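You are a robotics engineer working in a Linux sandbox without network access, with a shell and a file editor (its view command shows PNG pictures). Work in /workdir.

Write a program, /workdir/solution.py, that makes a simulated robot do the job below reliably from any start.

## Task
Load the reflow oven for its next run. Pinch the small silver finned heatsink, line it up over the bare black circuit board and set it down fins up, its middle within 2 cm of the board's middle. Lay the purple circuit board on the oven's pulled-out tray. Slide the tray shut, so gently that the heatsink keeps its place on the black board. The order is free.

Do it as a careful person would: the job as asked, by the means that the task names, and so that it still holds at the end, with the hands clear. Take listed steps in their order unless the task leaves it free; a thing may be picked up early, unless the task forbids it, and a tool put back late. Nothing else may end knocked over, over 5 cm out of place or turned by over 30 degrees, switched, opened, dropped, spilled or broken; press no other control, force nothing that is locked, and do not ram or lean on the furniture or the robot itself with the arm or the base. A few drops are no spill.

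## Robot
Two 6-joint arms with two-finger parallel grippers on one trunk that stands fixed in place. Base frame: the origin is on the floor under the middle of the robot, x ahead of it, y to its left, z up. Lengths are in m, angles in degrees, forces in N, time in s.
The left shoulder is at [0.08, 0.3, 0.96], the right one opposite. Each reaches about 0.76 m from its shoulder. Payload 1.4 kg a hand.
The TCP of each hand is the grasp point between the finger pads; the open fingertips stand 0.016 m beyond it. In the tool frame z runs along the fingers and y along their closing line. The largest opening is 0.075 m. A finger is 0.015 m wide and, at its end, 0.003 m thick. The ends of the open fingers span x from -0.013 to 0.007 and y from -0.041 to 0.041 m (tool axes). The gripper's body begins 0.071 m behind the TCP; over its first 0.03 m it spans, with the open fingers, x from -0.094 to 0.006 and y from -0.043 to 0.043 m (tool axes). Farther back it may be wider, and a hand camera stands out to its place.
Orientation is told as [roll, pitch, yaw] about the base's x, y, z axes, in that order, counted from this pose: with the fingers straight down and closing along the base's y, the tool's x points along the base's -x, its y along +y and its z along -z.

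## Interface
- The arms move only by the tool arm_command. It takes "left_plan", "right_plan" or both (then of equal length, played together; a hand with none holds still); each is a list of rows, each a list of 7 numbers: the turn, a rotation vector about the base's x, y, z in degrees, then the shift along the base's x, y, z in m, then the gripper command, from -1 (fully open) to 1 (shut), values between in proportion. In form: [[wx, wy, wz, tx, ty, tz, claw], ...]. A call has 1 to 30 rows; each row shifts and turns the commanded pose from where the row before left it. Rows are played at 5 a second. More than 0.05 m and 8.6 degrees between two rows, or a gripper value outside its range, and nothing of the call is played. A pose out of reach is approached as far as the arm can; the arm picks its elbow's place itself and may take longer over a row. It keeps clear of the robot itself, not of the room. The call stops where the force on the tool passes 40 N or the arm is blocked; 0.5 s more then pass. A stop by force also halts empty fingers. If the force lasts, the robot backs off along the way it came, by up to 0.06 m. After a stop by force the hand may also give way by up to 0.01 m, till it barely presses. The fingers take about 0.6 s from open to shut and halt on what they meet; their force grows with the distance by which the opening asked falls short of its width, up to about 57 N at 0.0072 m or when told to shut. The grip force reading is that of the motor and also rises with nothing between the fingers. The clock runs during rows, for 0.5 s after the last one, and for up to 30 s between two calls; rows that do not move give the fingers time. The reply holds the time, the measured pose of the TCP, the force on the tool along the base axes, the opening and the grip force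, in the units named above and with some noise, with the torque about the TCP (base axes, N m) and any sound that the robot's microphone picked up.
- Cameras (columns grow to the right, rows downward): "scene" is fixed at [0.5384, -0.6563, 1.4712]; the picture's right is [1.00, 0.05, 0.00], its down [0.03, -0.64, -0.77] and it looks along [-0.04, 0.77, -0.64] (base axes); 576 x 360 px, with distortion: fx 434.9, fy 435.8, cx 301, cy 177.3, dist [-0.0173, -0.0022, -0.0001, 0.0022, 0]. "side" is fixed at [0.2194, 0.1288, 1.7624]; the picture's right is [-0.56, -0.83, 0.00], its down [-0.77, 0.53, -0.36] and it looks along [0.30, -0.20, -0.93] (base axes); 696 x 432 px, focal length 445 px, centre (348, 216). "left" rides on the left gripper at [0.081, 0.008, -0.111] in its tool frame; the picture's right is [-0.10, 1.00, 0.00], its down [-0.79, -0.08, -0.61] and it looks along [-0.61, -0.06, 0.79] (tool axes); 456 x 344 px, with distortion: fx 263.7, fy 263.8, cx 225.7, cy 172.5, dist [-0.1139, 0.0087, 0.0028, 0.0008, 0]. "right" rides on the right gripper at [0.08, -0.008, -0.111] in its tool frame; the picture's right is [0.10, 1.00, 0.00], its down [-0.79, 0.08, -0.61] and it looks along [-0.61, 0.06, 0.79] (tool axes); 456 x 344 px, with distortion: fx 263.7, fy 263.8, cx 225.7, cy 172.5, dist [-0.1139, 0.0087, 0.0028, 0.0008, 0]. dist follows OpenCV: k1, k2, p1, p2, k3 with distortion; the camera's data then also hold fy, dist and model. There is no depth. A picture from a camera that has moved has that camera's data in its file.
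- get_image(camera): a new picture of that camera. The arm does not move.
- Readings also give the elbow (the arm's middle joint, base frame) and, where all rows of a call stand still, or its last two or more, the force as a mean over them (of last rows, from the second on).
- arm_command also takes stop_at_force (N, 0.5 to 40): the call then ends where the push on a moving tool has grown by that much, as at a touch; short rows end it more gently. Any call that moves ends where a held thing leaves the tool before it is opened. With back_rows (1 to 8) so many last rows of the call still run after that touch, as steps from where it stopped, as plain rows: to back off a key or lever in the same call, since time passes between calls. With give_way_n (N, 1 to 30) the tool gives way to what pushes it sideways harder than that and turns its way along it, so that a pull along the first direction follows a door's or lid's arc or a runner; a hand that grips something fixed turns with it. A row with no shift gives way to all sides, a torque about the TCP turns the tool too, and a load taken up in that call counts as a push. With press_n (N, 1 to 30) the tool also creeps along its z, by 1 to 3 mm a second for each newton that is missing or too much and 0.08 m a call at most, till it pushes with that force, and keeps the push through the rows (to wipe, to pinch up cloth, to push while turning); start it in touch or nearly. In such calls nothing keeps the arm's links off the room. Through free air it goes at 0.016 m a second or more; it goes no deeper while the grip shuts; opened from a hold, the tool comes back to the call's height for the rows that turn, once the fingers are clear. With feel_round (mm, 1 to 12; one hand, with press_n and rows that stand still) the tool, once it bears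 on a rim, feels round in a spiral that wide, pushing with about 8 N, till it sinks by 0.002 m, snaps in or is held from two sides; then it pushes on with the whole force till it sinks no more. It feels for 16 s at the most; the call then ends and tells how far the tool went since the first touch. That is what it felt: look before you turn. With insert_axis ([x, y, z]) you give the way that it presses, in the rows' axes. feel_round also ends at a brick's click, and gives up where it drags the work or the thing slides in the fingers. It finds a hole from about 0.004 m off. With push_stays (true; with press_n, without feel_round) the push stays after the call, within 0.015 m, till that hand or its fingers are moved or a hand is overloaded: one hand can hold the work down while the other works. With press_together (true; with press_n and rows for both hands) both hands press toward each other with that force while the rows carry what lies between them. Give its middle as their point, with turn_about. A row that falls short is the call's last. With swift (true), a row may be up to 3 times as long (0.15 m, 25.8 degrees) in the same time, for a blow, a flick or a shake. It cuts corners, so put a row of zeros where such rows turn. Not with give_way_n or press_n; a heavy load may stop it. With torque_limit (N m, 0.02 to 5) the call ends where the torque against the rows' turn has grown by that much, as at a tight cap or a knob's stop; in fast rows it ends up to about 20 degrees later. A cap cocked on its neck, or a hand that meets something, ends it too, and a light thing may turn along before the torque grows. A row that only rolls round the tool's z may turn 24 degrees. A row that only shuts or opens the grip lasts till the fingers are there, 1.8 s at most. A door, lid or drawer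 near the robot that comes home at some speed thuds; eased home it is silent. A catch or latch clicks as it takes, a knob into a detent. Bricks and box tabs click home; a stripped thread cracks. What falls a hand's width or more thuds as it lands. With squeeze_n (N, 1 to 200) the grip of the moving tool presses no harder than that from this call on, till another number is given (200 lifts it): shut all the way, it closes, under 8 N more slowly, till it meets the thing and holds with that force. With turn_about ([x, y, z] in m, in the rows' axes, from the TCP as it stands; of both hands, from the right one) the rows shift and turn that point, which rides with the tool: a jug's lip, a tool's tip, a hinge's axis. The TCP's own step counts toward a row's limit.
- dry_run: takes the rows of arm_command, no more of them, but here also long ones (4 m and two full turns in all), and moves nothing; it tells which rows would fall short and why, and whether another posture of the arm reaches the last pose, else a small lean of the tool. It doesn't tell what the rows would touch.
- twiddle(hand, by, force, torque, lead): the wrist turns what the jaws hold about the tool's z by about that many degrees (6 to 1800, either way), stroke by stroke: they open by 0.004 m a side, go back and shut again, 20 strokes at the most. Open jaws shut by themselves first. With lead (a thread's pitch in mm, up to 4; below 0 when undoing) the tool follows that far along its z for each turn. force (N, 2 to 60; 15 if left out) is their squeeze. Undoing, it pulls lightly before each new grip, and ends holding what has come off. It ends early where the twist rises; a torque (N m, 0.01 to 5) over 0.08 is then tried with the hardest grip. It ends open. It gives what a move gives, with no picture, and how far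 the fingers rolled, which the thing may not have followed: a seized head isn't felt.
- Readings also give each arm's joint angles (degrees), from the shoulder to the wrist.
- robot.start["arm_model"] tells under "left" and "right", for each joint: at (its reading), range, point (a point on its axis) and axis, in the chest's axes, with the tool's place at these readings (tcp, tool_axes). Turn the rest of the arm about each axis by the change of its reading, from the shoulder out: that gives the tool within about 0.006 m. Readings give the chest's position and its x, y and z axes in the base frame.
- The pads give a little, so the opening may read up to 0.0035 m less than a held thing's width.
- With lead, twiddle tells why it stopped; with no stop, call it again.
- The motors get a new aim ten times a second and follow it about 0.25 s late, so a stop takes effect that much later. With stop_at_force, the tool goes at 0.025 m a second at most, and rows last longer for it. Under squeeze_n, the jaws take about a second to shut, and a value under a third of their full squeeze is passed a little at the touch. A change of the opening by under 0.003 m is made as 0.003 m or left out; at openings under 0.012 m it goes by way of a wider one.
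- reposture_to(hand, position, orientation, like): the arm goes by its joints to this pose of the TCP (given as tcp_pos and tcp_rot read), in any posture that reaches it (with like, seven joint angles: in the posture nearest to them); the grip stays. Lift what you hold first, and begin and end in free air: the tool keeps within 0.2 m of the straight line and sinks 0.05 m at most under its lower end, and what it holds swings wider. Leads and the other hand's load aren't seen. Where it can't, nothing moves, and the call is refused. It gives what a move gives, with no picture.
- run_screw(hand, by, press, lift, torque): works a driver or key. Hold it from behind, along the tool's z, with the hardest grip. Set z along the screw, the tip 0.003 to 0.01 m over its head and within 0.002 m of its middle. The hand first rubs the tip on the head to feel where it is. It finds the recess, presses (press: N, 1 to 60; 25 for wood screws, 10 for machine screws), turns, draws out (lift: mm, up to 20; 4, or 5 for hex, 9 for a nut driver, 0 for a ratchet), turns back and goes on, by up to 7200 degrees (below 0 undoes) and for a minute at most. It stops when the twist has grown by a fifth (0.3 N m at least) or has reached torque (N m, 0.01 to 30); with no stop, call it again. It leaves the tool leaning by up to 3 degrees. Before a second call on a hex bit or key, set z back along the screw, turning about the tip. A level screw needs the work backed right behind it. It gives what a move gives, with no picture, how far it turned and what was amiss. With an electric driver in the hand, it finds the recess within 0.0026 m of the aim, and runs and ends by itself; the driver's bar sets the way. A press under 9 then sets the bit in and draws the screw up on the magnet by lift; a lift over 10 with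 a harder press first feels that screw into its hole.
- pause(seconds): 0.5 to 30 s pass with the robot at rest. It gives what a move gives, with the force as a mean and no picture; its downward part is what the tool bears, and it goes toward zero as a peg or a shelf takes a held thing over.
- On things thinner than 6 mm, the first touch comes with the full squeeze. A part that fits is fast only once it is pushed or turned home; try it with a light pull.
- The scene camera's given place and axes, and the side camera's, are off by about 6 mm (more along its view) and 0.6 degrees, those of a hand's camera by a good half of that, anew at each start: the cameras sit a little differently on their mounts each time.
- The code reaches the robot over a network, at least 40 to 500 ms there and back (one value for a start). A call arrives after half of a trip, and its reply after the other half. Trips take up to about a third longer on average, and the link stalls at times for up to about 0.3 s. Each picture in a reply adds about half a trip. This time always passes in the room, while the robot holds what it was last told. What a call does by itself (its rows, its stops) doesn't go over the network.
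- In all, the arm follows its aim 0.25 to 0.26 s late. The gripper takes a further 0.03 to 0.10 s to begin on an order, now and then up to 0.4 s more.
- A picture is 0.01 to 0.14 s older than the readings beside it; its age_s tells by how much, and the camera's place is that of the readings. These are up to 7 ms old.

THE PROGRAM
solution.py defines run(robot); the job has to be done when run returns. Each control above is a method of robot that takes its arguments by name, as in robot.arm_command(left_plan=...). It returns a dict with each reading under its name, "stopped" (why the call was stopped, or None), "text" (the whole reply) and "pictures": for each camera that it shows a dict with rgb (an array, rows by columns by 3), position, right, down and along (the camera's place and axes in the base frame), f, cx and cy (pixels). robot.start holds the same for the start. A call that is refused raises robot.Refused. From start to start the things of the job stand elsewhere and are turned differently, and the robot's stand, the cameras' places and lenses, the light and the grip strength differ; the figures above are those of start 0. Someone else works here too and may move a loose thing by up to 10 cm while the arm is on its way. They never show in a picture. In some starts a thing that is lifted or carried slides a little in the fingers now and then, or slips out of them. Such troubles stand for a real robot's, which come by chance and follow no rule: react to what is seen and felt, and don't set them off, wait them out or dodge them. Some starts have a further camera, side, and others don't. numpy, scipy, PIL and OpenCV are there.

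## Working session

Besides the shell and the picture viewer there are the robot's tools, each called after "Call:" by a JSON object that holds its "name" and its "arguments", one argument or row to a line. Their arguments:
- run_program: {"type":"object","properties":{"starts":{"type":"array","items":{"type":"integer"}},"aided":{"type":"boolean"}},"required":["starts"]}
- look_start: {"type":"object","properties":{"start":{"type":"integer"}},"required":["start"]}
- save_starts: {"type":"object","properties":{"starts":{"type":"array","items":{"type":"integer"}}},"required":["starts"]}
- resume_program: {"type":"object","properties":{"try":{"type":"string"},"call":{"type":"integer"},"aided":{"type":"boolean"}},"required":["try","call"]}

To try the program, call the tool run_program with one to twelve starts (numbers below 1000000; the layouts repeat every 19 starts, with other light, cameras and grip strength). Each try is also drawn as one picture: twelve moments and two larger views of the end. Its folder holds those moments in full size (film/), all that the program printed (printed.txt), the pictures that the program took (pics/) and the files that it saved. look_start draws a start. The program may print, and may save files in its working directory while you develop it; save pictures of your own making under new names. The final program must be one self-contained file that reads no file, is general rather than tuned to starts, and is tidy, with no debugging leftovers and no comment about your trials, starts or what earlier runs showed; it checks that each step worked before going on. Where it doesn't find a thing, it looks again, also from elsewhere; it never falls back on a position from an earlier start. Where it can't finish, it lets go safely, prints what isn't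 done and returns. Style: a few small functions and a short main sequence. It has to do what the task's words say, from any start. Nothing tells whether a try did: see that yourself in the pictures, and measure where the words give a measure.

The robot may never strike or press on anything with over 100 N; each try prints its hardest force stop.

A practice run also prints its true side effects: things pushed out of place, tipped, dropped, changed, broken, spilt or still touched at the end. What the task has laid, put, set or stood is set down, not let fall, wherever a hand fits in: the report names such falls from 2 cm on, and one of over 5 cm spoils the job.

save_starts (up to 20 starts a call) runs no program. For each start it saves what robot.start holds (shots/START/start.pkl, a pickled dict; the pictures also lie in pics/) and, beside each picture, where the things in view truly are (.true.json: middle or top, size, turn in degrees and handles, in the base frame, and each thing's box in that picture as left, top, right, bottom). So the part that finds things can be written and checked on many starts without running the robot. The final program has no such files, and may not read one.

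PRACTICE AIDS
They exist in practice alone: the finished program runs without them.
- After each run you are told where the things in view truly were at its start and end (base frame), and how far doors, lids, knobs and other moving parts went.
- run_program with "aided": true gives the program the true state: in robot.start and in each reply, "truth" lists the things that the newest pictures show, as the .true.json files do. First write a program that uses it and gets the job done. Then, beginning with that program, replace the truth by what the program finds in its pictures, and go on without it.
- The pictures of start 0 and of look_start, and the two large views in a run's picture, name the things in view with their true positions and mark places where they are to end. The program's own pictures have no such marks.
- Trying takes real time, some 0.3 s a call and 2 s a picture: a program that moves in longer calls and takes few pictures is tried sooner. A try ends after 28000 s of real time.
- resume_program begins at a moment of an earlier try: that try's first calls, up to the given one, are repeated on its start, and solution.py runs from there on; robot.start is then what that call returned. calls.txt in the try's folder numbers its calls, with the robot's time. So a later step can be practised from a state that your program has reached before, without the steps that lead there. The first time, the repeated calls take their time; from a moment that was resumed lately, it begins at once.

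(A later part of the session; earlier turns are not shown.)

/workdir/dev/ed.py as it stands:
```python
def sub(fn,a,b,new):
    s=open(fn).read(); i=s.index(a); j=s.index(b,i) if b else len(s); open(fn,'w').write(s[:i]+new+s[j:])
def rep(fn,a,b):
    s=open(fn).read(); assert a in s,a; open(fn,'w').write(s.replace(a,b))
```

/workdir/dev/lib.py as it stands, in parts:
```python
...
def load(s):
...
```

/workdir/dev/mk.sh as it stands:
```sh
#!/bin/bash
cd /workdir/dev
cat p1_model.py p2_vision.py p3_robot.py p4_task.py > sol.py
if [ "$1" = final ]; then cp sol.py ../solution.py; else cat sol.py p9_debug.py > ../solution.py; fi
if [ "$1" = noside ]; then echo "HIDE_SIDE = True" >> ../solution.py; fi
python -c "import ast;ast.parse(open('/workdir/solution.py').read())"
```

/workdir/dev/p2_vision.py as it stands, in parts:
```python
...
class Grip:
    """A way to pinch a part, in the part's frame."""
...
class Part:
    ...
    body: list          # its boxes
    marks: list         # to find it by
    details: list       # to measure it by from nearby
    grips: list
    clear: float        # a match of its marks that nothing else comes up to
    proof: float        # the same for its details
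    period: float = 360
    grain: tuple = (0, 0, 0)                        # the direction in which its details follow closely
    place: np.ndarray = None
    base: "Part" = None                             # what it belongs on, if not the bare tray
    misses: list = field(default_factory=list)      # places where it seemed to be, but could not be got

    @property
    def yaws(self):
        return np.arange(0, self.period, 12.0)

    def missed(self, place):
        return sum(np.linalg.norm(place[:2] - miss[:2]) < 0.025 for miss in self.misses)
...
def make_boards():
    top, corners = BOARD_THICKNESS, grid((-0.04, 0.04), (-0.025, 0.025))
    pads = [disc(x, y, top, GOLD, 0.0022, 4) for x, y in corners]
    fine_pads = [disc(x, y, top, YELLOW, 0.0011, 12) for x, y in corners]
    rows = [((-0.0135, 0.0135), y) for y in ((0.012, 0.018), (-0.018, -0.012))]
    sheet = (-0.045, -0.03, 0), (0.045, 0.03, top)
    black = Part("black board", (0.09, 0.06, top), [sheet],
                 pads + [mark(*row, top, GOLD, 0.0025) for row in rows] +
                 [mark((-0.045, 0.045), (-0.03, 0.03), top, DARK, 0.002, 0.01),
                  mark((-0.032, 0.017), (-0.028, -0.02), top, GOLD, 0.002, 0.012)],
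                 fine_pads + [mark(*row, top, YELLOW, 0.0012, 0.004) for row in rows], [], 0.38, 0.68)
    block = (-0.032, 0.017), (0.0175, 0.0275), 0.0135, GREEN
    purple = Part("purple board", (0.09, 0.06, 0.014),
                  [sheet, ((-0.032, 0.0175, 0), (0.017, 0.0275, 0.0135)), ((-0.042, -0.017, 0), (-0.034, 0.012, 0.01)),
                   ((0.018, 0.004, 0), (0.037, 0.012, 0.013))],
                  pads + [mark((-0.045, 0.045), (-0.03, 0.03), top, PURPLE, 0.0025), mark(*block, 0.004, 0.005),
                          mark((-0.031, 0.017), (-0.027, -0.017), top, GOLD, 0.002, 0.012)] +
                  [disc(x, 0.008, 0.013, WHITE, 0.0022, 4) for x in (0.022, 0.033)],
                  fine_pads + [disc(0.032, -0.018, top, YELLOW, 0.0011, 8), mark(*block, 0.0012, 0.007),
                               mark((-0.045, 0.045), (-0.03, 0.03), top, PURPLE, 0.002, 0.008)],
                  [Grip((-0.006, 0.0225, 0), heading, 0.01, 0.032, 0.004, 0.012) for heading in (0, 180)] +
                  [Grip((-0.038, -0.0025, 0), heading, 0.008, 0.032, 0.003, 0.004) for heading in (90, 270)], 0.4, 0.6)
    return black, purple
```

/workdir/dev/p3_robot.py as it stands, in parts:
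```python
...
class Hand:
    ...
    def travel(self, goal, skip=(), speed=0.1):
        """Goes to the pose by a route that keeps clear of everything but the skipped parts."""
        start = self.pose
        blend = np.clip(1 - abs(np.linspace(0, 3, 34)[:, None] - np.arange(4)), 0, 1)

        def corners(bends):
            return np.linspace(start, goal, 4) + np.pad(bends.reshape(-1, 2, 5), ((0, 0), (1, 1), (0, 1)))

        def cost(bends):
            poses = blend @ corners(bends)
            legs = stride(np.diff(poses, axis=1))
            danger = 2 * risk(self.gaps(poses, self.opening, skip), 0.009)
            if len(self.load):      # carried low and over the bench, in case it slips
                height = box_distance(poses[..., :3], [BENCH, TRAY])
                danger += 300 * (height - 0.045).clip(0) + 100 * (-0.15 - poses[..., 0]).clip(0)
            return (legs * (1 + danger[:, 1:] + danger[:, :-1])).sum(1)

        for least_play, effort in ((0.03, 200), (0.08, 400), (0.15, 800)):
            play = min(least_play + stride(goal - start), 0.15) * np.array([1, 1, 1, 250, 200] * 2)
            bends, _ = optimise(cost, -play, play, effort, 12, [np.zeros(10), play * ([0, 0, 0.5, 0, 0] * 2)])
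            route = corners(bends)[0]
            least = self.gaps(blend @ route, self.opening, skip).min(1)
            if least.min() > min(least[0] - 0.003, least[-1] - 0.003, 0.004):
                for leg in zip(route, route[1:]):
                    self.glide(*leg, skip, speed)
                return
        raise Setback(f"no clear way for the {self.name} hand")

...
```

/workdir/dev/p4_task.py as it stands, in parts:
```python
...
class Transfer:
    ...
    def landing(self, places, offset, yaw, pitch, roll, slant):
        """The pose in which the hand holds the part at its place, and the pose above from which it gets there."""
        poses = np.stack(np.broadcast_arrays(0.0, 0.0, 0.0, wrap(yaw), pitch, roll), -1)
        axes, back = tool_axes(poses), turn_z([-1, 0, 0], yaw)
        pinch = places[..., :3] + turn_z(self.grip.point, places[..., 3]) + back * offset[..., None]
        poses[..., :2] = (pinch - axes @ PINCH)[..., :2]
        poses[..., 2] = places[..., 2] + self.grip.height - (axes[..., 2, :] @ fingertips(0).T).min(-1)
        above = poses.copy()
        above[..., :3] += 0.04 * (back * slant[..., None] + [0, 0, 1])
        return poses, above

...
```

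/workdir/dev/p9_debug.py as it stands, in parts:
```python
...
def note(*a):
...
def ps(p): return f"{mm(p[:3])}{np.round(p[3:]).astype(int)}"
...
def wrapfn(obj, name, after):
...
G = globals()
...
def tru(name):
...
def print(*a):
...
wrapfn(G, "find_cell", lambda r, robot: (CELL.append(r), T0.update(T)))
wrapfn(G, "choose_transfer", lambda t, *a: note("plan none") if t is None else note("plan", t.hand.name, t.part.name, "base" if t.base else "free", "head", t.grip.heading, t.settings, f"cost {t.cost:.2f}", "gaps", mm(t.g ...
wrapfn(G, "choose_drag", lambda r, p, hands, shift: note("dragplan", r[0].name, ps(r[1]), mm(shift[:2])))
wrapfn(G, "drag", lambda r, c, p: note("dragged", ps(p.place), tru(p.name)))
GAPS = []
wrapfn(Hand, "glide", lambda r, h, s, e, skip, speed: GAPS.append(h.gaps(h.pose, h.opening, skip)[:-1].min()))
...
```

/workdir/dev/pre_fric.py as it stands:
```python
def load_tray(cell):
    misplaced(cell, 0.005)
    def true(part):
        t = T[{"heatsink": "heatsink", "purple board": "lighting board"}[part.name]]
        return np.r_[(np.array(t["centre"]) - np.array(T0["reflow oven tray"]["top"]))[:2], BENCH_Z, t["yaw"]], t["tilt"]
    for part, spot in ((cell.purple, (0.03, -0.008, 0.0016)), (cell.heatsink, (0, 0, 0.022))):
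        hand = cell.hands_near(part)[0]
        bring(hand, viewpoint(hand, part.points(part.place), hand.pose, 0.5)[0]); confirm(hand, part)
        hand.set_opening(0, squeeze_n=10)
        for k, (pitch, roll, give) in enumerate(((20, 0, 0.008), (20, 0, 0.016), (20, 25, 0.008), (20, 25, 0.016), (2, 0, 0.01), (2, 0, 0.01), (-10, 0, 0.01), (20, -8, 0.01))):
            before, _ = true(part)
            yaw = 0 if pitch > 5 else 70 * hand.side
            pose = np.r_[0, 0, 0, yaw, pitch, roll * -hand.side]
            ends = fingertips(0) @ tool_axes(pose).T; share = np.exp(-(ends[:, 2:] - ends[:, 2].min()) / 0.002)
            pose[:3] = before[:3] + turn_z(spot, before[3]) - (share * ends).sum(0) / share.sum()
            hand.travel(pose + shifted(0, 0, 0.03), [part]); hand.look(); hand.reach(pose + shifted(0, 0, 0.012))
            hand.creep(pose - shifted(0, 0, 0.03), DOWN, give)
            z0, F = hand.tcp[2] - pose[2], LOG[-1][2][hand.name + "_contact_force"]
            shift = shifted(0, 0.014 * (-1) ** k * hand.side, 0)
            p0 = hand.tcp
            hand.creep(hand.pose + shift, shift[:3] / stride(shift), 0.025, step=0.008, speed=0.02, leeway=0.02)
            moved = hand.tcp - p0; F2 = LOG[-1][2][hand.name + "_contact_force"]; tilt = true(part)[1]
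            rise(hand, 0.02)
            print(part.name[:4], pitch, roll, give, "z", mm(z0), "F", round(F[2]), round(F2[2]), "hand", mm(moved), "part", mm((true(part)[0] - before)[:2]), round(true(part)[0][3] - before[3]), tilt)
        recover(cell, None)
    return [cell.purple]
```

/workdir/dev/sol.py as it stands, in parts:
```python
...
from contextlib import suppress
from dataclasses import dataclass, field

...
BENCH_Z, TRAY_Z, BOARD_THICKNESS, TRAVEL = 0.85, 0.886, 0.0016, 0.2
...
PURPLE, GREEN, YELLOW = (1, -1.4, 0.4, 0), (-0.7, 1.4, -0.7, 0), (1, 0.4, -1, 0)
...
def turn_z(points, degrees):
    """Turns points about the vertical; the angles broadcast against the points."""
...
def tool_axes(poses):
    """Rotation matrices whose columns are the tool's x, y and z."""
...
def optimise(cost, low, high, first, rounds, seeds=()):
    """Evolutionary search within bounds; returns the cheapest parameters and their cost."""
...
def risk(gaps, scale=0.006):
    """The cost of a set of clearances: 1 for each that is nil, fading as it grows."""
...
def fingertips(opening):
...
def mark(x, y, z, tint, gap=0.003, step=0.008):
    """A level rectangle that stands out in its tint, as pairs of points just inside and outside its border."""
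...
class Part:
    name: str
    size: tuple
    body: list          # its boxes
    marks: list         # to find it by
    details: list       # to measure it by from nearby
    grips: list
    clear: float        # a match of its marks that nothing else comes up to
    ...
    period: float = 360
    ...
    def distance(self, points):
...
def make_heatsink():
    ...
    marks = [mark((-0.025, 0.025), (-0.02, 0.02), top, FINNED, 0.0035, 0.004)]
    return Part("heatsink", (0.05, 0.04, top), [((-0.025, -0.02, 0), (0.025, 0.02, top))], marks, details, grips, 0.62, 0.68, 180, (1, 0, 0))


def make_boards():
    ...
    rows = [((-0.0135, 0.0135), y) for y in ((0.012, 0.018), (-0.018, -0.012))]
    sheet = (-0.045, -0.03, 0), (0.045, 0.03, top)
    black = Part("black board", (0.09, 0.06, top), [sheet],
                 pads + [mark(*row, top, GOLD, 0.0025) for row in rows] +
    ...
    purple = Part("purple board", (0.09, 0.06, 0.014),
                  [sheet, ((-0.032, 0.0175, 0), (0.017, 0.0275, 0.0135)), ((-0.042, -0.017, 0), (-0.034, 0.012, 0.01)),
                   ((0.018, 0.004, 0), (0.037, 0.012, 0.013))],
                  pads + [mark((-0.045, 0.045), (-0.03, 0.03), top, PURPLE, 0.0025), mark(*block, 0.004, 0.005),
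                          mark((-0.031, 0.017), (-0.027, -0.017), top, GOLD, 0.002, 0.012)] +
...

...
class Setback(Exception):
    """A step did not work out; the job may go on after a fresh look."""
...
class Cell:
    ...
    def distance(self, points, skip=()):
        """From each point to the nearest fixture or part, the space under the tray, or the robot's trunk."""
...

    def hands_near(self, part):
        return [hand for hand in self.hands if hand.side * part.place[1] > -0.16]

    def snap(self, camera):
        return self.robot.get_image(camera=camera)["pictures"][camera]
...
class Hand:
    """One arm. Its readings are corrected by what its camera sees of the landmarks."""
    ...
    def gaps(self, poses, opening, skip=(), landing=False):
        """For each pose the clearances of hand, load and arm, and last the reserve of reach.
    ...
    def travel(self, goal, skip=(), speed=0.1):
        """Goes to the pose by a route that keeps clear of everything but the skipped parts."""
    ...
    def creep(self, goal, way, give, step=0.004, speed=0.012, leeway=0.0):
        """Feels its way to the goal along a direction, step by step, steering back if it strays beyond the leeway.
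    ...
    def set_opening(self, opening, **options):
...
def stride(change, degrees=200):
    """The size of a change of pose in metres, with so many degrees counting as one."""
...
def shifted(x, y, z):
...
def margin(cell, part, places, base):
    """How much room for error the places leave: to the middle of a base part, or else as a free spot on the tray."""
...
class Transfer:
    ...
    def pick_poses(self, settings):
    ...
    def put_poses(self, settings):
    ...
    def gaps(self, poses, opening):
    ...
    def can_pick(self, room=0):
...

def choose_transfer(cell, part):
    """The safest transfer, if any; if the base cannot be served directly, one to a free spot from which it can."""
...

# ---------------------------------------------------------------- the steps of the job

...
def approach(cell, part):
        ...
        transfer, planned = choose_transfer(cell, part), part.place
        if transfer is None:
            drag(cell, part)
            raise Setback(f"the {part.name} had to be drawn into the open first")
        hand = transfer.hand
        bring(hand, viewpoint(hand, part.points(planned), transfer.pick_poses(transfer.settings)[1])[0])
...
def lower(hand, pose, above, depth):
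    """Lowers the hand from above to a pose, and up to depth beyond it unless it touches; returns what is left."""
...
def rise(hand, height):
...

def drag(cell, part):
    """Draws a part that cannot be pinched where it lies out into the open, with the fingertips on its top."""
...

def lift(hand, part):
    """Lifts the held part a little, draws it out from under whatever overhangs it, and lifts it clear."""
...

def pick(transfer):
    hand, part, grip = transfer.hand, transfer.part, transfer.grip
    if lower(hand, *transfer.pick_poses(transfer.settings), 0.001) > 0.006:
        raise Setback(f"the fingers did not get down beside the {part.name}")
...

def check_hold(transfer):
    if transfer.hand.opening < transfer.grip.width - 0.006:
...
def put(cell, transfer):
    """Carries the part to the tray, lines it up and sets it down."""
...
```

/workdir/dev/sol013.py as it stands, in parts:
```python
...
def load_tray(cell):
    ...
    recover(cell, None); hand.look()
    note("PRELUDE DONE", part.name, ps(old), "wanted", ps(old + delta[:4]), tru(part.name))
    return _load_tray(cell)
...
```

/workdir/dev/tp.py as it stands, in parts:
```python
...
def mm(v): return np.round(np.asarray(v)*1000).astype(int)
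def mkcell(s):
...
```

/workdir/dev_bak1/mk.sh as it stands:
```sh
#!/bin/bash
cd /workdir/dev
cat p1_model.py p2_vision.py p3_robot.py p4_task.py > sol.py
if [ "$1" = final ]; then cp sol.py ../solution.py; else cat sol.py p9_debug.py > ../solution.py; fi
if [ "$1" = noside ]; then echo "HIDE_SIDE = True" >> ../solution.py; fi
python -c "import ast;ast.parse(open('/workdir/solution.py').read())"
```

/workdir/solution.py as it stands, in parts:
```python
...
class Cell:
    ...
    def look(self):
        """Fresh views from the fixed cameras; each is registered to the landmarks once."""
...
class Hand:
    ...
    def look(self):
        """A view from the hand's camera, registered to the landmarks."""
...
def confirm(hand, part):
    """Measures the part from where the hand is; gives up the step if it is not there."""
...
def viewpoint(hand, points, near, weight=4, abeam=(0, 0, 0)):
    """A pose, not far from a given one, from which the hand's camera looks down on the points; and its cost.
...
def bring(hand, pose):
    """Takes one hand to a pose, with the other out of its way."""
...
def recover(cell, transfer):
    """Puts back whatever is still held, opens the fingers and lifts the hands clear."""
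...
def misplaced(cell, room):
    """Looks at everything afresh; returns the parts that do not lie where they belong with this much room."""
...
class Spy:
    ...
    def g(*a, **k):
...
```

```bash
cd /workdir/dev && cat > t2.py <<'EOF'
from tp import *
import sol
c=mkcell(8); h=c.hands[0]; p=c.purple
start=np.array([-.077,.282,.935,-27,30,0.]); h.tcp=start[:3]; h.axes=tool_axes(start); h.opening=0
pose=np.r_[0,0,0,0,20,0.]; ends=fingertips(0)@tool_axes(pose).T; share=np.exp(-(ends[:,2:]-ends[:,2].min())/.002)
pose[:3]=p.place[:3]+turn_z((.03,-.008,.0016),p.place[3])-(share*ends).sum(0)/share.sum(); goal=pose+shifted(0,0,.03)
print(goal); G=h.gaps(np.linspace(start,goal,5),0,[p]); print(G.min(1),G[:,-1])
def glide(self,a,b,skip,speed): print(a,b,h.gaps(np.linspace(a,b,9),0,skip).min())
Hand.glide=glide
for k in range(3): h.travel(goal,[p]); print()
EOF
python t2.py; grep -v "  reg\|search" ../runs/014_start8/notes.txt | head -8 | cut -c1-150
```

```text
[-0.027  0.279  0.899  0.    20.     0.   ]
[0.037 0.036 0.033 0.027 0.022] [0.037 0.036 0.034 0.031 0.028]
[ -0.077   0.282   0.935 -27.     30.      0.   ] [ -0.064   0.265   0.933 -17.12   27.285   0.   ] 0.03449637001647366
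[ -0.064   0.265   0.933 -17.12   27.285   0.   ] [-0.039  0.264  0.924 -6.413 23.635  0.   ] 0.029791673770433222
[-0.039  0.264  0.924 -6.413 23.635  0.   ] [-0.027  0.279  0.899  0.    20.     0.   ] 0.02165261283516884

[ -0.077   0.282   0.935 -27.     30.      0.   ] [ -0.045   0.265   0.933 -16.139  26.523   0.   ] 0.03239338237556612
[ -0.045   0.265   0.933 -16.139  26.523   0.   ] [-0.034  0.264  0.911 -4.761 22.741  0.   ] 0.030269283275716326
[-0.034  0.264  0.911 -4.761 22.741  0.   ] [-0.027  0.279  0.899  0.    20.     0.   ] 0.02165261283516884

[ -0.077   0.282   0.935 -27.     30.      0.   ] [ -0.06    0.261   0.942 -13.804  27.767   0.   ] 0.03340694724113355
[ -0.06    0.261   0.942 -13.804  27.767   0.   ] [-0.037  0.268  0.922 -3.487 22.624  0.   ] 0.02873004852094796
[-0.037  0.268  0.922 -3.487 22.624  0.   ] [-0.027  0.279  0.899  0.    20.     0.   ] 0.02165261283516884

[6] travel left [-264  388 1050][ 0 20  0] off [-3  0 -2][ 0 -1  0] least 20
[10] travel right [-258 -272 1050][ 0 20  0] off [-3  0 -3][ 0 -1  0] least 22
[17] travel left [-73 272 948][-27  30   0] off [-1  0 -3][ 0 -1  0] least 33
[18]   measure purpl True q0.83 dep39 d22 moved [ 2 -3 -6] [1.7 0.4] [-39 250 850][84] true [-39 250 857][84]
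[19] opening left 0 -> 0
[28] Traceback (most recent call last):
  File "solution.py", line 1422, in run
    _run(Spy(robot))
```

```bash
cd /workdir/dev && python - <<'EOF'
from ed import *
rep('p3_robot.py','if least.min() > min(least[0] - 0.003, least[-1] - 0.003, 0.004):','if least.min() > min(least[0] - 0.003, max(least[-1], 0) - 0.003, 0.004):')
rep('pre_fric.py','np.r_[0, 0, 0, yaw','np.r_[0.0, 0, 0, yaw')
EOF
./mk.sh; cat pre_fric.py >> ../solution.py
```

```text
(no output)
```

Call:
{"name": "run_program", "arguments": {
  "starts": [8],
  "aided": true
}}

```text
start 8: the program ran to its end; ended at 570 s after 428 calls; force stops 0; side effects: none; picture: runs/015_start8/film.png
truly, at the start (base frame, m): heatsink middle [0.506, -0.25, 0.861], turned -113.0 degrees; bare bus board middle [0.503, -0.073, 0.887], turned 100.0 degrees; lighting board middle [0.501, 0.2, 0.857], turned 84.0 degrees; reflow oven tray top [0.54, -0.05, 0.886], turned -90.0 degrees; reflow oven drawer middle [0.495, -0.05, 0.899], slid to 0.2 (shut 0.0, open 0.2); stencil printer lid middle [0.553, 0.37, 0.884], turned to -0.0 degrees (shut 0.0, open 100.0); inspection microscope  switch middle [0.615, -0.362, 0.885], turned to -7.0 degrees (shut -7.0, open 7.0); stencil squeegee middle [0.569, 0.44, 0.913], slid to 0.0 (shut 0.0, open 0.14); inspection microscope save button middle [0.605, -0.49, 0.883], slid to -0.0 (shut 0.0, open 0.003); reflow oven power switch middle [0.634, -0.17, 1.022], turned to -7.0 degrees (shut -7.0, open 7.0); reflow oven start button middle [0.636, -0.1, 1.022], slid to -0.0 (shut 0.0, open 0.003); inspection microscope middle [0.7, -0.43, 1.015], turned -90.0 degrees; microscope head middle [0.712, -0.43, 1.072], slid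 to 0.0 (shut 0.0, open 0.03); encoder board middle [0.48, 0.71, 0.857], turned -90.0 degrees
truly, at the end (base frame, m): heatsink middle [0.507, -0.251, 0.861], turned -112.0 degrees; bare bus board middle [0.503, -0.073, 0.887], turned 100.0 degrees; lighting board middle [0.5, 0.183, 0.857], turned 80.0 degrees; reflow oven tray top [0.54, -0.05, 0.886], turned -90.0 degrees; reflow oven drawer middle [0.495, -0.05, 0.899], slid to 0.2 (shut 0.0, open 0.2); stencil printer lid middle [0.553, 0.37, 0.884], turned to -0.0 degrees (shut 0.0, open 100.0); stencil squeegee middle [0.569, 0.44, 0.913], slid to 0.0 (shut 0.0, open 0.14); inspection microscope  switch middle [0.615, -0.362, 0.885], turned to -7.0 degrees (shut -7.0, open 7.0); reflow oven power switch middle [0.634, -0.17, 1.022], turned to -7.0 degrees (shut -7.0, open 7.0); reflow oven start button middle [0.636, -0.1, 1.022], slid to -0.0 (shut 0.0, open 0.003); crimper lever middle [0.503, -0.7, 1.033], turned to -38.0 degrees (shut -38.0, open 2.0); microscope head middle [0.712, -0.43, 1.072], slid to 0.0 (shut 0.0, open 0.03)
truly, parts that move: reflow oven drawer slides from 0 (shut) to 200 (open) mm: 200 at the start, 200 to 200 on the way, 200 at the end; stencil printer lid turns from 0 (shut) to 100 (open) degrees: -0 at the start, -0 to -0 on the way, -0 at the end; inspection microscope  switch turns from -7 (shut) to 7 (open) degrees: -7 at the start, -7 to -7 on the way, -7 at the end; stencil squeegee slides from 0 (shut) to 140 (open) mm: 0 at the start, 0 to 0 on the way, 0 at the end; inspection microscope save button slides from 0 (shut) to 3 (open) mm: -0 at the start, -0 to -0 on the way, -0 at the end; reflow oven power switch turns from -7 (shut) to 7 (open) degrees: -7 at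 the start, -7 to -7 on the way, -7 at the end; reflow oven start button slides from 0 (shut) to 3 (open) mm: -0 at the start, -0 to -0 on the way, -0 at the end; microscope head slides from 0 (shut) to 30 (open) mm: 0 at the start, 0 to 0 on the way, 0 at the end
purp 20 0 0.008 z -1 F 8 6 hand [ 5 16  0] part [1 0] 0 0
purp 20 0 0.016 z -1 F 10 7 hand [ 0 -6  0] part [-1 -8] -1 0
purp 20 25 0.008 z 2 F 3 2 hand [0 6 3] part [0 0] 0 0
purp 20 25 0.016 z 1 F 8 7 hand [  7 -17   0] part [ 0 -1] -1 0
purp 2 0 0.01 z -6 F 4 4 hand [-1  1  3] part [0 0] 0 0
purp 2 0 0.01 z -5 F 8 4 hand [  1 -13   0] part [ 1 -1] 0 0
purp -10 0 0.01 z 2 F 6 3 hand [0 2 5] part [0 0] 0 0
purp 20 -8 0.01 z -3 F 6 2 hand [  3 -16   0] part [-2 -7] -2 0
heat 20 0 0.008 z 5 F 8 5 hand [  6 -19   0] part [ 0 -1] 0 0
heat 20 0 0.016 z 4 F 10 8 hand [ 5 14  0] part [1 2] 1 1
heat 20 25 0.008 z 5 F 5 2 hand [  1 -14   0] part [ 0 -2] -1 0
heat 20 25 0.016 z 3 F 10 5 hand [10 22  0] part [0 0] 2 13
heat 2 0 0.01 z 5 F 7 4 hand [  1 -16   0] part [ 0 -1] -1 0
heat 2 0 0.01 z 5 F 7 6 hand [ 0 16  0] part [0 2] 0 0
heat -10 0 0.01 z 5 F 5 2 hand [  0 -13   0] part [ 0 -2] 0 0
heat 20 -8 0.01 z 6 F 7 3 hand [ 2 14  0] part [0 1] 0 0
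Not done: the purple board is not in place; the tray is not shut.
calls 429 cpu 19
```

```bash
cd /workdir/dev && python - <<'EOF'
from ed import *
sub('p4_task.py','def choose_transfer(cell','# ---------------------------------------------------------------- the steps','''class Tug(Transfer):
    """A scant pinch at the very end of a grip, good only for drawing the part into the open."""

    def plan(self):
        def cost(settings):
            poses = self.pick_poses(settings)
            return (risk(self.gaps([*poses, poses[0] + self.shift], self.grip.opening))
                    + 0.3 * ((settings / [15, reach, 60, 2]) ** 2).sum(1))

        reach, self.shift = self.grip.play + 0.012, way_out(self.hand.cell, self.part)
        self.settings, self.cost = optimise(cost, [-18, -reach, -30, -1], [18, reach, 55, 1], 400, 12)
        return self

    def can_put(self):
        return True


def way_out(cell, part):
    """The shift that takes the part into the open without leaving the bench or the tray that it lies on."""
    shifts = np.pad(turn_z([0.045, 0, 0], np.arange(0, 360, 15)), ((0, 0), (0, 3)))
    places = part.place + np.linspace(0, 1, 4)[:, None] * shifts[:, None, :4]
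    if part.place[2] >= TRAY_Z:
        room = margin(cell, part, places, None)
        return shifts[(risk(room, 0.03) + risk(room)).argmin()]
    points = part.points(places, (5, 5, 1)).reshape(len(shifts), -1, 3) + [0, 0, 0.02]
    return shifts[(risk(cell.distance(points, [part]), 0.02) + risk(points[..., 0] + 0.19)).argmin()]


def choose_transfer(cell, part):
    """The safest transfer to where the part belongs; failing that, one to a place from which it can get there."""
    hands = [hand for hand in cell.hands if hand.side * part.place[1] > -0.16]
    narrow = [replace(grip, opening=grip.width + 0.016) for grip in part.grips]
    ways = [(Transfer, part.grips, goal, 0.003) for goal in dict.fromkeys([part.base, None])]
    for kind, grips, goal, room in ways + [(Tug, narrow, None, 0)]:
        options = [kind(hand, part, grip, goal).plan() for hand in hands for grip in grips]
        options = [option for option in options if option.can_pick(room) and option.can_put()]
        if options:
            return min(options, key=lambda option: option.cost)
    part.misses.append(part.place)
    raise Setback(f"no hand can get at the {part.name}")


''')
rep('p4_task.py','''        if transfer is None:
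            drag(cell, part)
            raise Setback(f"the {part.name} had to be drawn into the open first")
''','')
sub('p4_task.py','def drag(cell','def lift(hand','')
sub('p4_task.py','def pick(transfer):','def check_hold','''def pinch(transfer):
    hand, part, grip = transfer.hand, transfer.part, transfer.grip
    if lower(hand, *transfer.pick_poses(transfer.settings), 0.001) > 0.006:
        raise Setback(f"the fingers did not get down beside the {part.name}")
    hand.set_opening(0, squeeze_n=30)
    if abs(hand.opening - grip.width) > 0.005:
        raise Setback(f"the fingers closed to {hand.opening:.3f} m, not on the {part.name}")


def draw_out(tug):
    hand, part = tug.hand, tug.part
    rise(hand, 0.002)
    hand.creep(hand.pose + tug.shift, tug.shift[:3] / stride(tug.shift), 0.025, step=0.008, speed=0.02, leeway=0.003)
    part.place = part.place + tug.shift[:4]


def pick(transfer):
    hand, part = transfer.hand, transfer.part
    square = transfer.pick_poses(transfer.settings * np.r_[0, np.ones(9)])[0]
    hand.load = (part.points(part.place, (4, 3, 2)) - square[:3]) @ tool_axes(square)
    lift(hand, part)
    check_hold(transfer)


''')
rep('p4_task.py','''            pick(transfer)
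            put(cell, transfer)
''','''            pinch(transfer)
            if isinstance(transfer, Tug):
                draw_out(transfer)
            else:
                pick(transfer)
                put(cell, transfer)
''')
rep('p3_robot.py','''    def hands_near(self, part):
        return [hand for hand in self.hands if hand.side * part.place[1] > -0.16]

''','')
rep('p1_model.py','import dataclass, field','import dataclass, field, replace')
rep('p2_vision.py','''    body: list          # its boxes
''','')
rep('p2_vision.py',' [((-0.025, -0.02, 0), (0.025, 0.02, top))], marks,',' marks,')
rep('p2_vision.py','''    sheet = (-0.045, -0.03, 0), (0.045, 0.03, top)
''','')
rep('p2_vision.py',' top), [sheet],',' top),')
sub('p2_vision.py','                  [sheet, ((-0.032','                  pads + [mark((-0.045, 0.045), (-0.03, 0.03), top, PURPLE','')
sub('p9_debug.py','wrapfn(G, "choose_transfer"','GAPS = []','''wrapfn(G, "choose_transfer", lambda t, *a: note("plan", t.hand.name, t.part.name, "TUG" if isinstance(t, Tug) else "base" if t.base else "free", "head", t.grip.heading, t.settings, f"cost {t.cost:.2f}", "gaps", mm(t.gaps(t.pick_poses(t.settings), t.grip.opening).min()), mm(t.shift[:2] if isinstance(t, Tug) else t.gaps(t.put_poses(t.settings), t.grip.release).min())))
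wrapfn(G, "draw_out", lambda r, t: note("drawn", ps(t.part.place), tru(t.part.name)))
''')
EOF
./mk.sh; cat > mc3.py <<'EOF'
import lib, sys, pickle,time
from sol import *
from tp import mkcell, mm
from multiprocessing import Pool
def one(a):
    s,k,pl,ex,_=a; c=mkcell(s); p=(c.purple,c.heatsink)[k]
    if k: c.purple.place=None
    p.place=pl; head=f"{s}{'ph'[k]}{mm(pl[:2])}{pl[3]:.0f} e{mm(ex)}"
    try: t=choose_transfer(c,p)
    except Setback: return head+" -"
    S=t.settings
    return head+f" {type(t).__name__[:2]} h{t.grip.heading} sk{S[0]:.0f} o{S[1]*1e3:.0f} p{S[2]:.0f} g{mm(t.gaps(t.pick_poses(S),t.grip.opening).min())}"
if __name__=='__main__':
    R=pickle.load(open('mc.pkl','rb')); bad=sorted([r for r in R if r[4]<0.002 and r[3]>0.01],key=lambda r:(r[1],r[3]))
    bad.append((13,0,np.array([-.041,.128,.85,-58]),.032,0)); bad+=[(18,1,np.array([-.04,-.114,.888,50]),0,0)]
    with Pool(2) as P: print(" | ".join(P.map(one,bad)))
EOF
OMP_NUM_THREADS=1 python mc3.py
```

```text
13p[-23 108]-59 e12 - | 13p[  6 115]-59 e19 - | 5p[ 14 117]-139 e19 - | 13p[ 18 120]-59 e24 - | 13p[ -6 120]-59 e24 - | 1p[ -8 140]-165 e30 Tu h270 sk3 o-16 p-10 g2 | 4p[ 17 130]-104 e31 Tu h90 sk-18 o16 p32 g3 | 5p[ -3 130]-139 e32 Tu h90 sk-10 o16 p33 g0 | 4p[ 11 134]-104 e35 Tu h90 sk-18 o16 p30 g7 | 4p[ -7 135]-104 e36 Tu h90 sk-18 o16 p30 g7 | 1p[ 17 151]-165 e41 Tu h270 sk14 o-16 p-11 g5 | 4p[-40 142]-104 e43 Tu h90 sk-7 o8 p16 g5 | 5p[ 10 143]-139 e45 Tu h90 sk6 o16 p32 g8 | 13p[ 29 142]-59 e46 - | 8p[-48 158]84 e56 Tu h0 sk-6 o-24 p-6 g10 | 16p[-46 153]135 e56 - | 8p[-42 160]84 e58 Tu h0 sk-5 o-24 p-5 g9 | 11p[-30 165]154 e61 - | 16p[ 24 160]135 e63 - | 16p[-66 187]135 e90 Tu h270 sk18 o-16 p1 g5 | 11p[-67 195]154 e92 - | 16p[-83 193]135 e96 Tu h0 sk-13 o-24 p-16 g8 | 11p[-63 212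]154 e109 Tu h180 sk-18 o24 p46 g6 | 11p[-74 215]154 e112 Tu h180 sk-18 o24 p50 g2 | 5p[ 69 217]-139 e119 - | 18h[ -64 -134]97 e11 - | 2h[  -7 -131]63 e12 Tu h0 sk18 o24 p50 g0 | 2h[  34 -141]63 e23 - | 18h[  33 -154]97 e32 - | 18h[ -76 -160]97 e37 Tu h180 sk-3 o-24 p-16 g7 | 0h[ -53 -158]110 e38 - | 18h[  15 -164]97 e41 Tu h0 sk-18 o18 p49 g1 | 0h[ -55 -163]110 e43 - | 2h[ -49 -165]63 e46 Tu h180 sk18 o-24 p-20 g10 | 0h[ -61 -174]110 e54 - | 0h[  38 -180]110 e60 Tu h270 sk17 o20 p47 g4 | 0h[ -68 -184]110 e65 - | 18h[  57 -189]97 e67 Tu h270 sk18 o20 p41 g7 | 10h[   1 -191]103 e70 Tu h270 sk17 o20 p32 g10 | 0h[ -59 -190]110 e70 - | 13p[-41 128]-58 e32 Tu h180 sk-10 o-24 p-14 g0 | 18h[ -40 -114]50 e0 Tu h0 sk-8 o-19 p37 g2
```

```bash
cd /workdir/dev && python - <<'EOF'
from ed import *
rep('p4_task.py','''        axes, back = tool_axes(poses), turn_z([-1, 0, 0], yaw)
''','''        axes, back = tool_axes(poses), turn_z([-1, 0, 0], places[..., 3] + self.grip.heading)
''')
rep('p4_task.py','''    narrow = [replace(grip, opening=grip.width + 0.016) for grip in part.grips]
''','''    narrow = [replace(grip, opening=grip.width + 0.018) for grip in part.grips] + part.spare_grips
''')
rep('p4_task.py','[-18, -reach, -30, -1], [18, reach, 55, 1]','[-25, -reach, -30, -1], [25, reach, 55, 1]')
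rep('p2_vision.py','''    place: np.ndarray = None
''','''    spare_grips: list = field(default_factory=list)     # only to draw it along
    place: np.ndarray = None
''')
rep('p2_vision.py','''    return black, purple''','''    purple.spare_grips = [Grip((0.033, 0.008, 0), heading, 0.008, 0.028, 0.004, -0.01) for heading in (0, 180)]
    return black, purple''')
EOF
./mk.sh; OMP_NUM_THREADS=1 python mc3.py
```

```text
13p[-23 108]-59 e12 - | 13p[  6 115]-59 e19 - | 5p[ 14 117]-139 e19 - | 13p[ 18 120]-59 e24 - | 13p[ -6 120]-59 e24 - | 1p[ -8 140]-165 e30 Tu h270 sk3 o-16 p-10 g2 | 4p[ 17 130]-104 e31 - | 5p[ -3 130]-139 e32 - | 4p[ 11 134]-104 e35 Tu h90 sk-16 o16 p36 g2 | 4p[ -7 135]-104 e36 Tu h90 sk-16 o16 p30 g2 | 1p[ 17 151]-165 e41 Tu h90 sk25 o16 p34 g2 | 4p[-40 142]-104 e43 Tu h90 sk-1 o9 p17 g3 | 5p[ 10 143]-139 e45 Tu h90 sk10 o16 p32 g8 | 13p[ 29 142]-59 e46 Tu h0 sk25 o24 p37 g1 | 8p[-48 158]84 e56 Tu h0 sk-0 o-0 p2 g8 | 16p[-46 153]135 e56 - | 8p[-42 160]84 e58 Tu h180 sk15 o0 p26 g16 | 11p[-30 165]154 e61 - | 16p[ 24 160]135 e63 Tu h180 sk-9 o1 p28 g5 | 16p[-66 187]135 e90 Tu h0 sk-8 o-0 p-16 g6 | 11p[-67 195]154 e92 Tu h180 sk-9 o2 p55 g3 | 16p[-83 193]135 e96 Tu h180 sk-4 o0 p46 g12 | 11p[-63 212]154 e109 Tu h180 sk6 o0 p30 g11 | 11p[-74 215]154 e112 Tu h180 sk9 o0 p31 g9 | 5p[ 69 217]-139 e119 Tu h180 sk-25 o-24 p51 g0 | 18h[ -64 -134]97 e11 - | 2h[  -7 -131]63 e12 Tu h0 sk22 o24 p50 g0 | 2h[  34 -141]63 e23 - | 18h[  33 -154]97 e32 Tu h0 sk-25 o24 p51 g1 | 18h[ -76 -160]97 e37 Tu h180 sk-2 o-24 p-15 g6 | 0h[ -53 -158]110 e38 - | 18h[  15 -164]97 e41 Tu h0 sk-25 o18 p48 g8 | 0h[ -55 -163]110 e43 - | 2h[ -49 -165]63 e46 Tu h180 sk20 o-24 p-21 g10 | 0h[ -61 -174]110 e54 - | 0h[  38 -180]110 e60 Tu h270 sk24 o20 p48 g1 | 0h[ -68 -184]110 e65 Tu h180 sk25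 o-24 p24 g2 | 18h[  57 -189]97 e67 Tu h270 sk25 o20 p45 g2 | 10h[   1 -191]103 e70 Tu h270 sk20 o18 p34 g4 | 0h[ -59 -190]110 e70 Tu h180 sk-25 o21 p-30 g0 | 13p[-41 128]-58 e32 - | 18h[ -40 -114]50 e0 Tu h0 sk24 o-24 p55 g5
```

```bash
cd /workdir/dev && cat > pre_under.py <<'EOF'

_load_tray = load_tray
def load_tray(cell):
    misplaced(cell, 0.005)
    part = min((cell.purple, cell.heatsink), key=lambda p: abs(p.place[1]) + 0.3 * (p.place[0] < -0.08))
    hand = cell.hands[int(part.place[1] < 0)]
    bring(hand, viewpoint(hand, part.points(part.place), hand.pose, 0.5)[0]); confirm(hand, part)
    old = part.place; ex = abs(part.points(old)[:, 1]).max() - 0.15
    for e in np.arange(0.02, 0.07, 0.004):
        delta = shifted(0, -hand.side * (ex - e), 0); part.place = old + delta[:4]
        tugs = [Tug(hand, part, replace(g, opening=g.width + 0.018), None).plan() for g in part.grips]
        tugs = [t for t in tugs if t.can_pick(0.003)]
        if tugs: break
    t = min(tugs, key=lambda t: t.cost); part.place = old; t.shift = delta
    hand.set_opening(t.grip.opening); hand.travel(t.pick_poses(t.settings)[1]); hand.look()
    pinch(t); draw_out(t); recover(cell, None); hand.look(); part.place = old
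    note("PRELUDE DONE", part.name, ps(old), "wanted", ps(old + delta[:4]), tru(part.name))
    return _load_tray(cell)
EOF
./mk.sh; cat pre_under.py >> ../solution.py; cp ../solution.py sol016.py
```

```text
(no output)
```

Call:
{"name": "run_program", "arguments": {
  "starts": [13,21,4,37],
  "aided": true
}}

```text
start 13: the program ran to its end; ended at 48 s after 32 calls; force stops 0; side effects: none; picture: runs/016_start13/film.png
truly, at the start (base frame, m): heatsink middle [0.513, -0.324, 0.861], turned -30.0 degrees; bare bus board middle [0.677, 0.024, 0.887], turned -117.0 degrees; lighting board middle [0.604, 0.242, 0.857], turned -59.0 degrees; reflow oven tray top [0.64, 0.05, 0.886], turned -90.0 degrees; reflow oven drawer middle [0.595, 0.05, 0.899], slid to 0.2 (shut 0.0, open 0.2); stencil printer lid middle [0.653, 0.47, 0.884], turned to -0.0 degrees (shut 0.0, open 100.0); crimper lever middle [0.603, -0.6, 1.033], turned to -38.0 degrees (shut -38.0, open 2.0); stencil squeegee middle [0.669, 0.54, 0.913], slid to 0.0 (shut 0.0, open 0.14); inspection microscope save button middle [0.705, -0.39, 0.883], slid to -0.0 (shut 0.0, open 0.003); silicone mat middle [0.57, -0.88, 0.852], turned -90.0 degrees
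truly, at the end (base frame, m): heatsink middle [0.513, -0.324, 0.861], turned -30.0 degrees; bare bus board middle [0.677, 0.024, 0.887], turned -117.0 degrees; lighting board middle [0.64, 0.161, 0.857], turned -60.0 degrees; reflow oven tray top [0.64, 0.05, 0.886], turned -90.0 degrees; reflow oven drawer middle [0.595, 0.05, 0.899], slid to 0.2 (shut 0.0, open 0.2); stencil printer lid middle [0.653, 0.47, 0.884], turned to -0.0 degrees (shut 0.0, open 100.0); stencil squeegee middle [0.669, 0.54, 0.913], slid to 0.0 (shut 0.0, open 0.14); reflow oven start button middle [0.736, 0.0, 1.022], slid to -0.0 (shut 0.0, open 0.003); reflow oven middle [0.89, 0.05, 0.955], turned -90.0 degrees; reflow oven power switch middle [0.734, -0.07, 1.022], turned to -7.0 degrees (shut -7.0, open 7.0); crimper lever middle [0.603, -0.6, 1.033], turned to -38.0 degrees (shut -38.0, open 2.0)
truly, parts that move: reflow oven drawer slides from 0 (shut) to 200 (open) mm: 200 at the start, 200 to 200 on the way, 200 at the end; stencil printer lid turns from 0 (shut) to 100 (open) degrees: -0 at the start, -0 to -0 on the way, -0 at the end; crimper lever turns from -38 (shut) to 2 (open) degrees: -38 at the start, -38 to -38 on the way, -38 at the end; stencil squeegee slides from 0 (shut) to 140 (open) mm: 0 at the start, 0 to 0 on the way, 0 at the end; inspection microscope save button slides from 0 (shut) to 3 (open) mm: -0 at the start, -0 to -0 on the way, -0 at the end; inspection microscope  switch turns from -7 (shut) to 7 (open) degrees: -7 at the start, -7 to -7 on the way, -7 at the end; reflow oven start button slides from 0 (shut) to 3 (open) mm: -0 at the start, -0 to -0 on the way, -0 at the end; reflow oven power switch turns from -7 (shut) to 7 (open) degrees: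 -7 at the start, -7 to -7 on the way, -7 at the end
                                         ~~~~~~~~~^^^^^^
  File "solution.py", line 1420, in load_tray
    pinch(t); draw_out(t); recover(cell, None); hand.look(); part.place = old
    ~~~~~^^^
  File "solution.py", line 1141, in pinch
    raise Setback(f"the fingers closed to {hand.opening:.3f} m, not on the {part.name}")
<run_path>.Setback: the fingers closed to 0.000 m, not on the purple board

calls 33 cpu 9

start 21: the program ran to its end; ended at 834 s after 564 calls; force stops 0; side effects: none; picture: runs/016_start21/film.png
truly, at the start (base frame, m): heatsink middle [0.584, -0.181, 0.861], turned 63.0 degrees; bare bus board middle [0.609, 0.025, 0.887], turned 119.0 degrees; lighting board middle [0.437, 0.262, 0.857], turned 112.0 degrees; reflow oven tray top [0.59, 0.0, 0.886], turned -90.0 degrees; reflow oven drawer middle [0.545, 0.0, 0.899], slid to 0.2 (shut 0.0, open 0.2); stencil printer lid middle [0.603, 0.42, 0.884], turned to -0.0 degrees (shut 0.0, open 100.0); inspection microscope  switch middle [0.665, -0.312, 0.885], turned to -7.0 degrees (shut -7.0, open 7.0); inspection microscope save button middle [0.655, -0.44, 0.883], slid to -0.0 (shut 0.0, open 0.003); stencil squeegee middle [0.619, 0.49, 0.913], slid to 0.0 (shut 0.0, open 0.14); reflow oven power switch middle [0.684, -0.12, 1.022], turned to -7.0 degrees (shut -7.0, open 7.0); inspection microscope middle [0.75, -0.38, 1.015], turned -90.0 degrees; reflow oven start button middle [0.686, -0.05, 1.022], slid to -0.0 (shut 0.0, open 0.003); microscope head middle [0.762, -0.38, 1.072], slid to 0.0 (shut 0.0, open 0.03)
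truly, at the end (base frame, m): reflow oven drawer middle [0.745, 0.0, 0.899], slid to 0.0 (shut 0.0, open 0.2); stencil printer lid middle [0.603, 0.42, 0.884], turned to -0.0 degrees (shut 0.0, open 100.0); stencil squeegee middle [0.619, 0.49, 0.913], slid to 0.0 (shut 0.0, open 0.14); inspection microscope  switch middle [0.665, -0.312, 0.885], turned to -7.0 degrees (shut -7.0, open 7.0); crimper lever middle [0.553, -0.65, 1.033], turned to -38.0 degrees (shut -38.0, open 2.0); inspection microscope save button middle [0.655, -0.44, 0.883], slid to -0.0 (shut 0.0, open 0.003)
truly, parts that move: reflow oven drawer slides from 0 (shut) to 200 (open) mm: 200 at the start, -0 to 200 on the way, 0 at the end; stencil printer lid turns from 0 (shut) to 100 (open) degrees: -0 at the start, -0 to -0 on the way, -0 at the end; inspection microscope  switch turns from -7 (shut) to 7 (open) degrees: -7 at the start, -7 to -7 on the way, -7 at the end; inspection microscope save button slides from 0 (shut) to 3 (open) mm: -0 at the start, -0 to -0 on the way, -0 at the end; stencil squeegee slides from 0 (shut) to 140 (open) mm: 0 at the start, 0 to 0 on the way, 0 at the end; reflow oven power switch turns from -7 (shut) to 7 (open) degrees: -7 at the start, -7 to -7 on the way, -7 at the end; reflow oven start button slides from 0 (shut) to 3 (open) mm: -0 at the start, -0 to -0 on the way, -0 at the end; microscope head slides from 0 (shut) to 30 (open) mm: 0 at the start, 0 to 0 on the way, 0 at the end
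Looking again: the heatsink is not where it seemed to be.
Looking again: no clear way for the right hand.
Looking again: the right arm was stopped: stopped in row 3 (right hand): the held thing left the tool; the commanded pose is now the measured one.
While putting it back: the heatsink slipped out of the fingers.
Done: the tray is loaded and shut.
calls 565 cpu 102

start 4: the program ran to its end; ended at 59 s after 33 calls; force stops 0; side effects: none; picture: runs/016_start4/film.png
truly, at the start (base frame, m): heatsink middle [0.406, -0.256, 0.861], turned -10.0 degrees; bare bus board middle [0.496, 0.116, 0.887], turned -49.0 degrees; lighting board middle [0.444, 0.306, 0.857], turned -104.0 degrees; reflow oven tray top [0.49, 0.1, 0.886], turned -90.0 degrees; reflow oven drawer middle [0.445, 0.1, 0.899], slid to 0.2 (shut 0.0, open 0.2); stencil printer lid middle [0.503, 0.52, 0.884], turned to -0.0 degrees (shut 0.0, open 100.0); inspection microscope save button middle [0.555, -0.34, 0.883], slid to -0.0 (shut 0.0, open 0.003); inspection microscope  switch middle [0.565, -0.212, 0.885], turned to -7.0 degrees (shut -7.0, open 7.0); stencil squeegee middle [0.519, 0.59, 0.913], slid to 0.0 (shut 0.0, open 0.14); crimper lever middle [0.453, -0.55, 1.033], turned to -38.0 degrees (shut -38.0, open 2.0); reflow oven start button middle [0.586, 0.05, 1.022], slid to -0.0 (shut 0.0, open 0.003); inspection microscope middle [0.65, -0.28, 1.015], turned -90.0 degrees; reflow oven power switch middle [0.584, -0.02, 1.022], turned to -7.0 degrees (shut -7.0, open 7.0); microscope head middle [0.662, -0.28, 1.072], slid to 0.0 (shut 0.0, open 0.03); reflow oven middle [0.74, 0.1, 0.955], turned -90.0 degrees
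truly, at the end (base frame, m): heatsink middle [0.406, -0.256, 0.861], turned -10.0 degrees; bare bus board middle [0.496, 0.116, 0.887], turned -49.0 degrees; lighting board middle [0.453, 0.228, 0.857], turned -107.0 degrees; reflow oven tray top [0.49, 0.1, 0.886], turned -90.0 degrees; reflow oven drawer middle [0.445, 0.1, 0.899], slid to 0.2 (shut 0.0, open 0.2); stencil printer lid middle [0.503, 0.52, 0.884], turned to -0.0 degrees (shut 0.0, open 100.0); stencil squeegee middle [0.519, 0.59, 0.913], slid to 0.0 (shut 0.0, open 0.14); crimper lever middle [0.453, -0.55, 1.033], turned to -38.0 degrees (shut -38.0, open 2.0); inspection microscope save button middle [0.555, -0.34, 0.883], slid to -0.0 (shut 0.0, open 0.003); inspection microscope  switch middle [0.565, -0.212, 0.885], turned to -7.0 degrees (shut -7.0, open 7.0); reflow oven start button middle [0.586, 0.05, 1.022], slid to -0.0 (shut 0.0, open 0.003); microscope head middle [0.662, -0.28, 1.072], slid to 0.0 (shut 0.0, open 0.03); reflow oven middle [0.74, 0.1, 0.955], turned -90.0 degrees; reflow oven power switch middle [0.584, -0.02, 1.022], turned to -7.0 degrees (shut -7.0, open 7.0); inspection microscope middle [0.65, -0.28, 1.015], turned -90.0 degrees
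truly, parts that move: reflow oven drawer slides from 0 (shut) to 200 (open) mm: 200 at the start, 200 to 200 on the way, 200 at the end; stencil printer lid turns from 0 (shut) to 100 (open) degrees: -0 at the start, -0 to -0 on the way, -0 at the end; inspection microscope save button slides from 0 (shut) to 3 (open) mm: -0 at the start, -0 to -0 on the way, -0 at the end; inspection microscope  switch turns from -7 (shut) to 7 (open) degrees: -7 at the start, -7 to -7 on the way, -7 at the end; stencil squeegee slides from 0 (shut) to 140 (open) mm: 0 at the start, 0 to 0 on the way, 0 at the end; crimper lever turns from -38 (shut) to 2 (open) degrees: -38 at the start, -38 to -38 on the way, -38 at the end; reflow oven start button slides from 0 (shut) to 3 (open) mm: -0 at the start, -0 to -0 on the way, -0 at the end; reflow oven power switch turns from -7 (shut) to 7 (open) degrees: -7 at the start, -7 to -7 on the way, -7 at the end
                                         ~~~~~~~~~^^^^^^
  File "solution.py", line 1420, in load_tray
    pinch(t); draw_out(t); recover(cell, None); hand.look(); part.place = old
    ~~~~~^^^
  File "solution.py", line 1141, in pinch
    raise Setback(f"the fingers closed to {hand.opening:.3f} m, not on the {part.name}")
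<run_path>.Setback: the fingers closed to 0.000 m, not on the purple board

calls 34 cpu 9

start 37: the program ran to its end; ended at 2757 s after 1479 calls; force stops 0; side effects: board pasted on the floor; board pasted was dropped, not set down; picture: runs/016_start37/film.png
truly, at the start (base frame, m): heatsink middle [0.558, -0.192, 0.861], turned 97.0 degrees; bare bus board middle [0.582, -0.026, 0.887], turned -154.0 degrees; lighting board middle [0.42, 0.102, 0.857], turned 109.0 degrees; reflow oven tray top [0.59, 0.0, 0.886], turned -90.0 degrees; reflow oven drawer middle [0.545, 0.0, 0.899], slid to 0.2 (shut 0.0, open 0.2); stencil printer lid middle [0.603, 0.42, 0.884], turned to -0.0 degrees (shut 0.0, open 100.0); inspection microscope  switch middle [0.665, -0.312, 0.885], turned to -7.0 degrees (shut -7.0, open 7.0); stencil squeegee middle [0.619, 0.49, 0.913], slid to 0.0 (shut 0.0, open 0.14); reflow oven power switch middle [0.684, -0.12, 1.022], turned to -7.0 degrees (shut -7.0, open 7.0); inspection microscope middle [0.75, -0.38, 1.015], turned -90.0 degrees; reflow oven start button middle [0.686, -0.05, 1.022], slid to -0.0 (shut 0.0, open 0.003); microscope head middle [0.762, -0.38, 1.072], slid to 0.0 (shut 0.0, open 0.03)
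truly, at the end (base frame, m): heatsink middle [0.56, -0.143, 0.861], turned 96.0 degrees; bare bus board middle [0.582, -0.026, 0.887], turned -154.0 degrees; lighting board middle [0.37, 0.056, 0.007], turned -3.0 degrees; reflow oven tray top [0.59, 0.0, 0.886], turned -90.0 degrees; reflow oven drawer middle [0.545, 0.0, 0.899], slid to 0.2 (shut 0.0, open 0.2); stencil printer lid middle [0.603, 0.42, 0.884], turned to -0.0 degrees (shut 0.0, open 100.0); stencil squeegee middle [0.619, 0.49, 0.913], slid to 0.0 (shut 0.0, open 0.14); inspection microscope  switch middle [0.665, -0.312, 0.885], turned to -7.0 degrees (shut -7.0, open 7.0); crimper lever middle [0.553, -0.65, 1.033], turned to -38.0 degrees (shut -38.0, open 2.0)
truly, parts that move: reflow oven drawer slides from 0 (shut) to 200 (open) mm: 200 at the start, 200 to 200 on the way, 200 at the end; stencil printer lid turns from 0 (shut) to 100 (open) degrees: -0 at the start, -0 to -0 on the way, -0 at the end; inspection microscope  switch turns from -7 (shut) to 7 (open) degrees: -7 at the start, -7 to -7 on the way, -7 at the end; stencil squeegee slides from 0 (shut) to 140 (open) mm: 0 at the start, 0 to 0 on the way, 0 at the end; reflow oven power switch turns from -7 (shut) to 7 (open) degrees: -7 at the start, -7 to -7 on the way, -7 at the end; reflow oven start button slides from 0 (shut) to 3 (open) mm: -0 at the start, -0 to -0 on the way, -0 at the end; microscope head slides from 0 (shut) to 30 (open) mm: 0 at the start, 0 to 0 on the way, 0 at the end; crimper lever turns from -38 (shut) to 2 (open) degrees: -38 at the start, -38 to -38 on the way, -38 at the end
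Looking again: no clear way for the left hand.
Looking again: no clear way for the left hand.
Looking again: the purple board is nowhere to be seen.
Looking again: the purple board is nowhere to be seen.
Looking again: the purple board is nowhere to be seen.
Looking again: the purple board is nowhere to be seen.
Looking again: the purple board is nowhere to be seen.
Looking again: the purple board is nowhere to be seen.
Looking again: the purple board is nowhere to be seen.
Looking again: the purple board is nowhere to be seen.
Looking again: the purple board is nowhere to be seen.
Looking again: the purple board is nowhere to be seen.
Looking again: the purple board is nowhere to be seen.
Looking again: the right hand was held up on its way.
Not done: the purple board is not in place; the heatsink is not in place; the tray is not shut.
calls 1480 cpu 666
```

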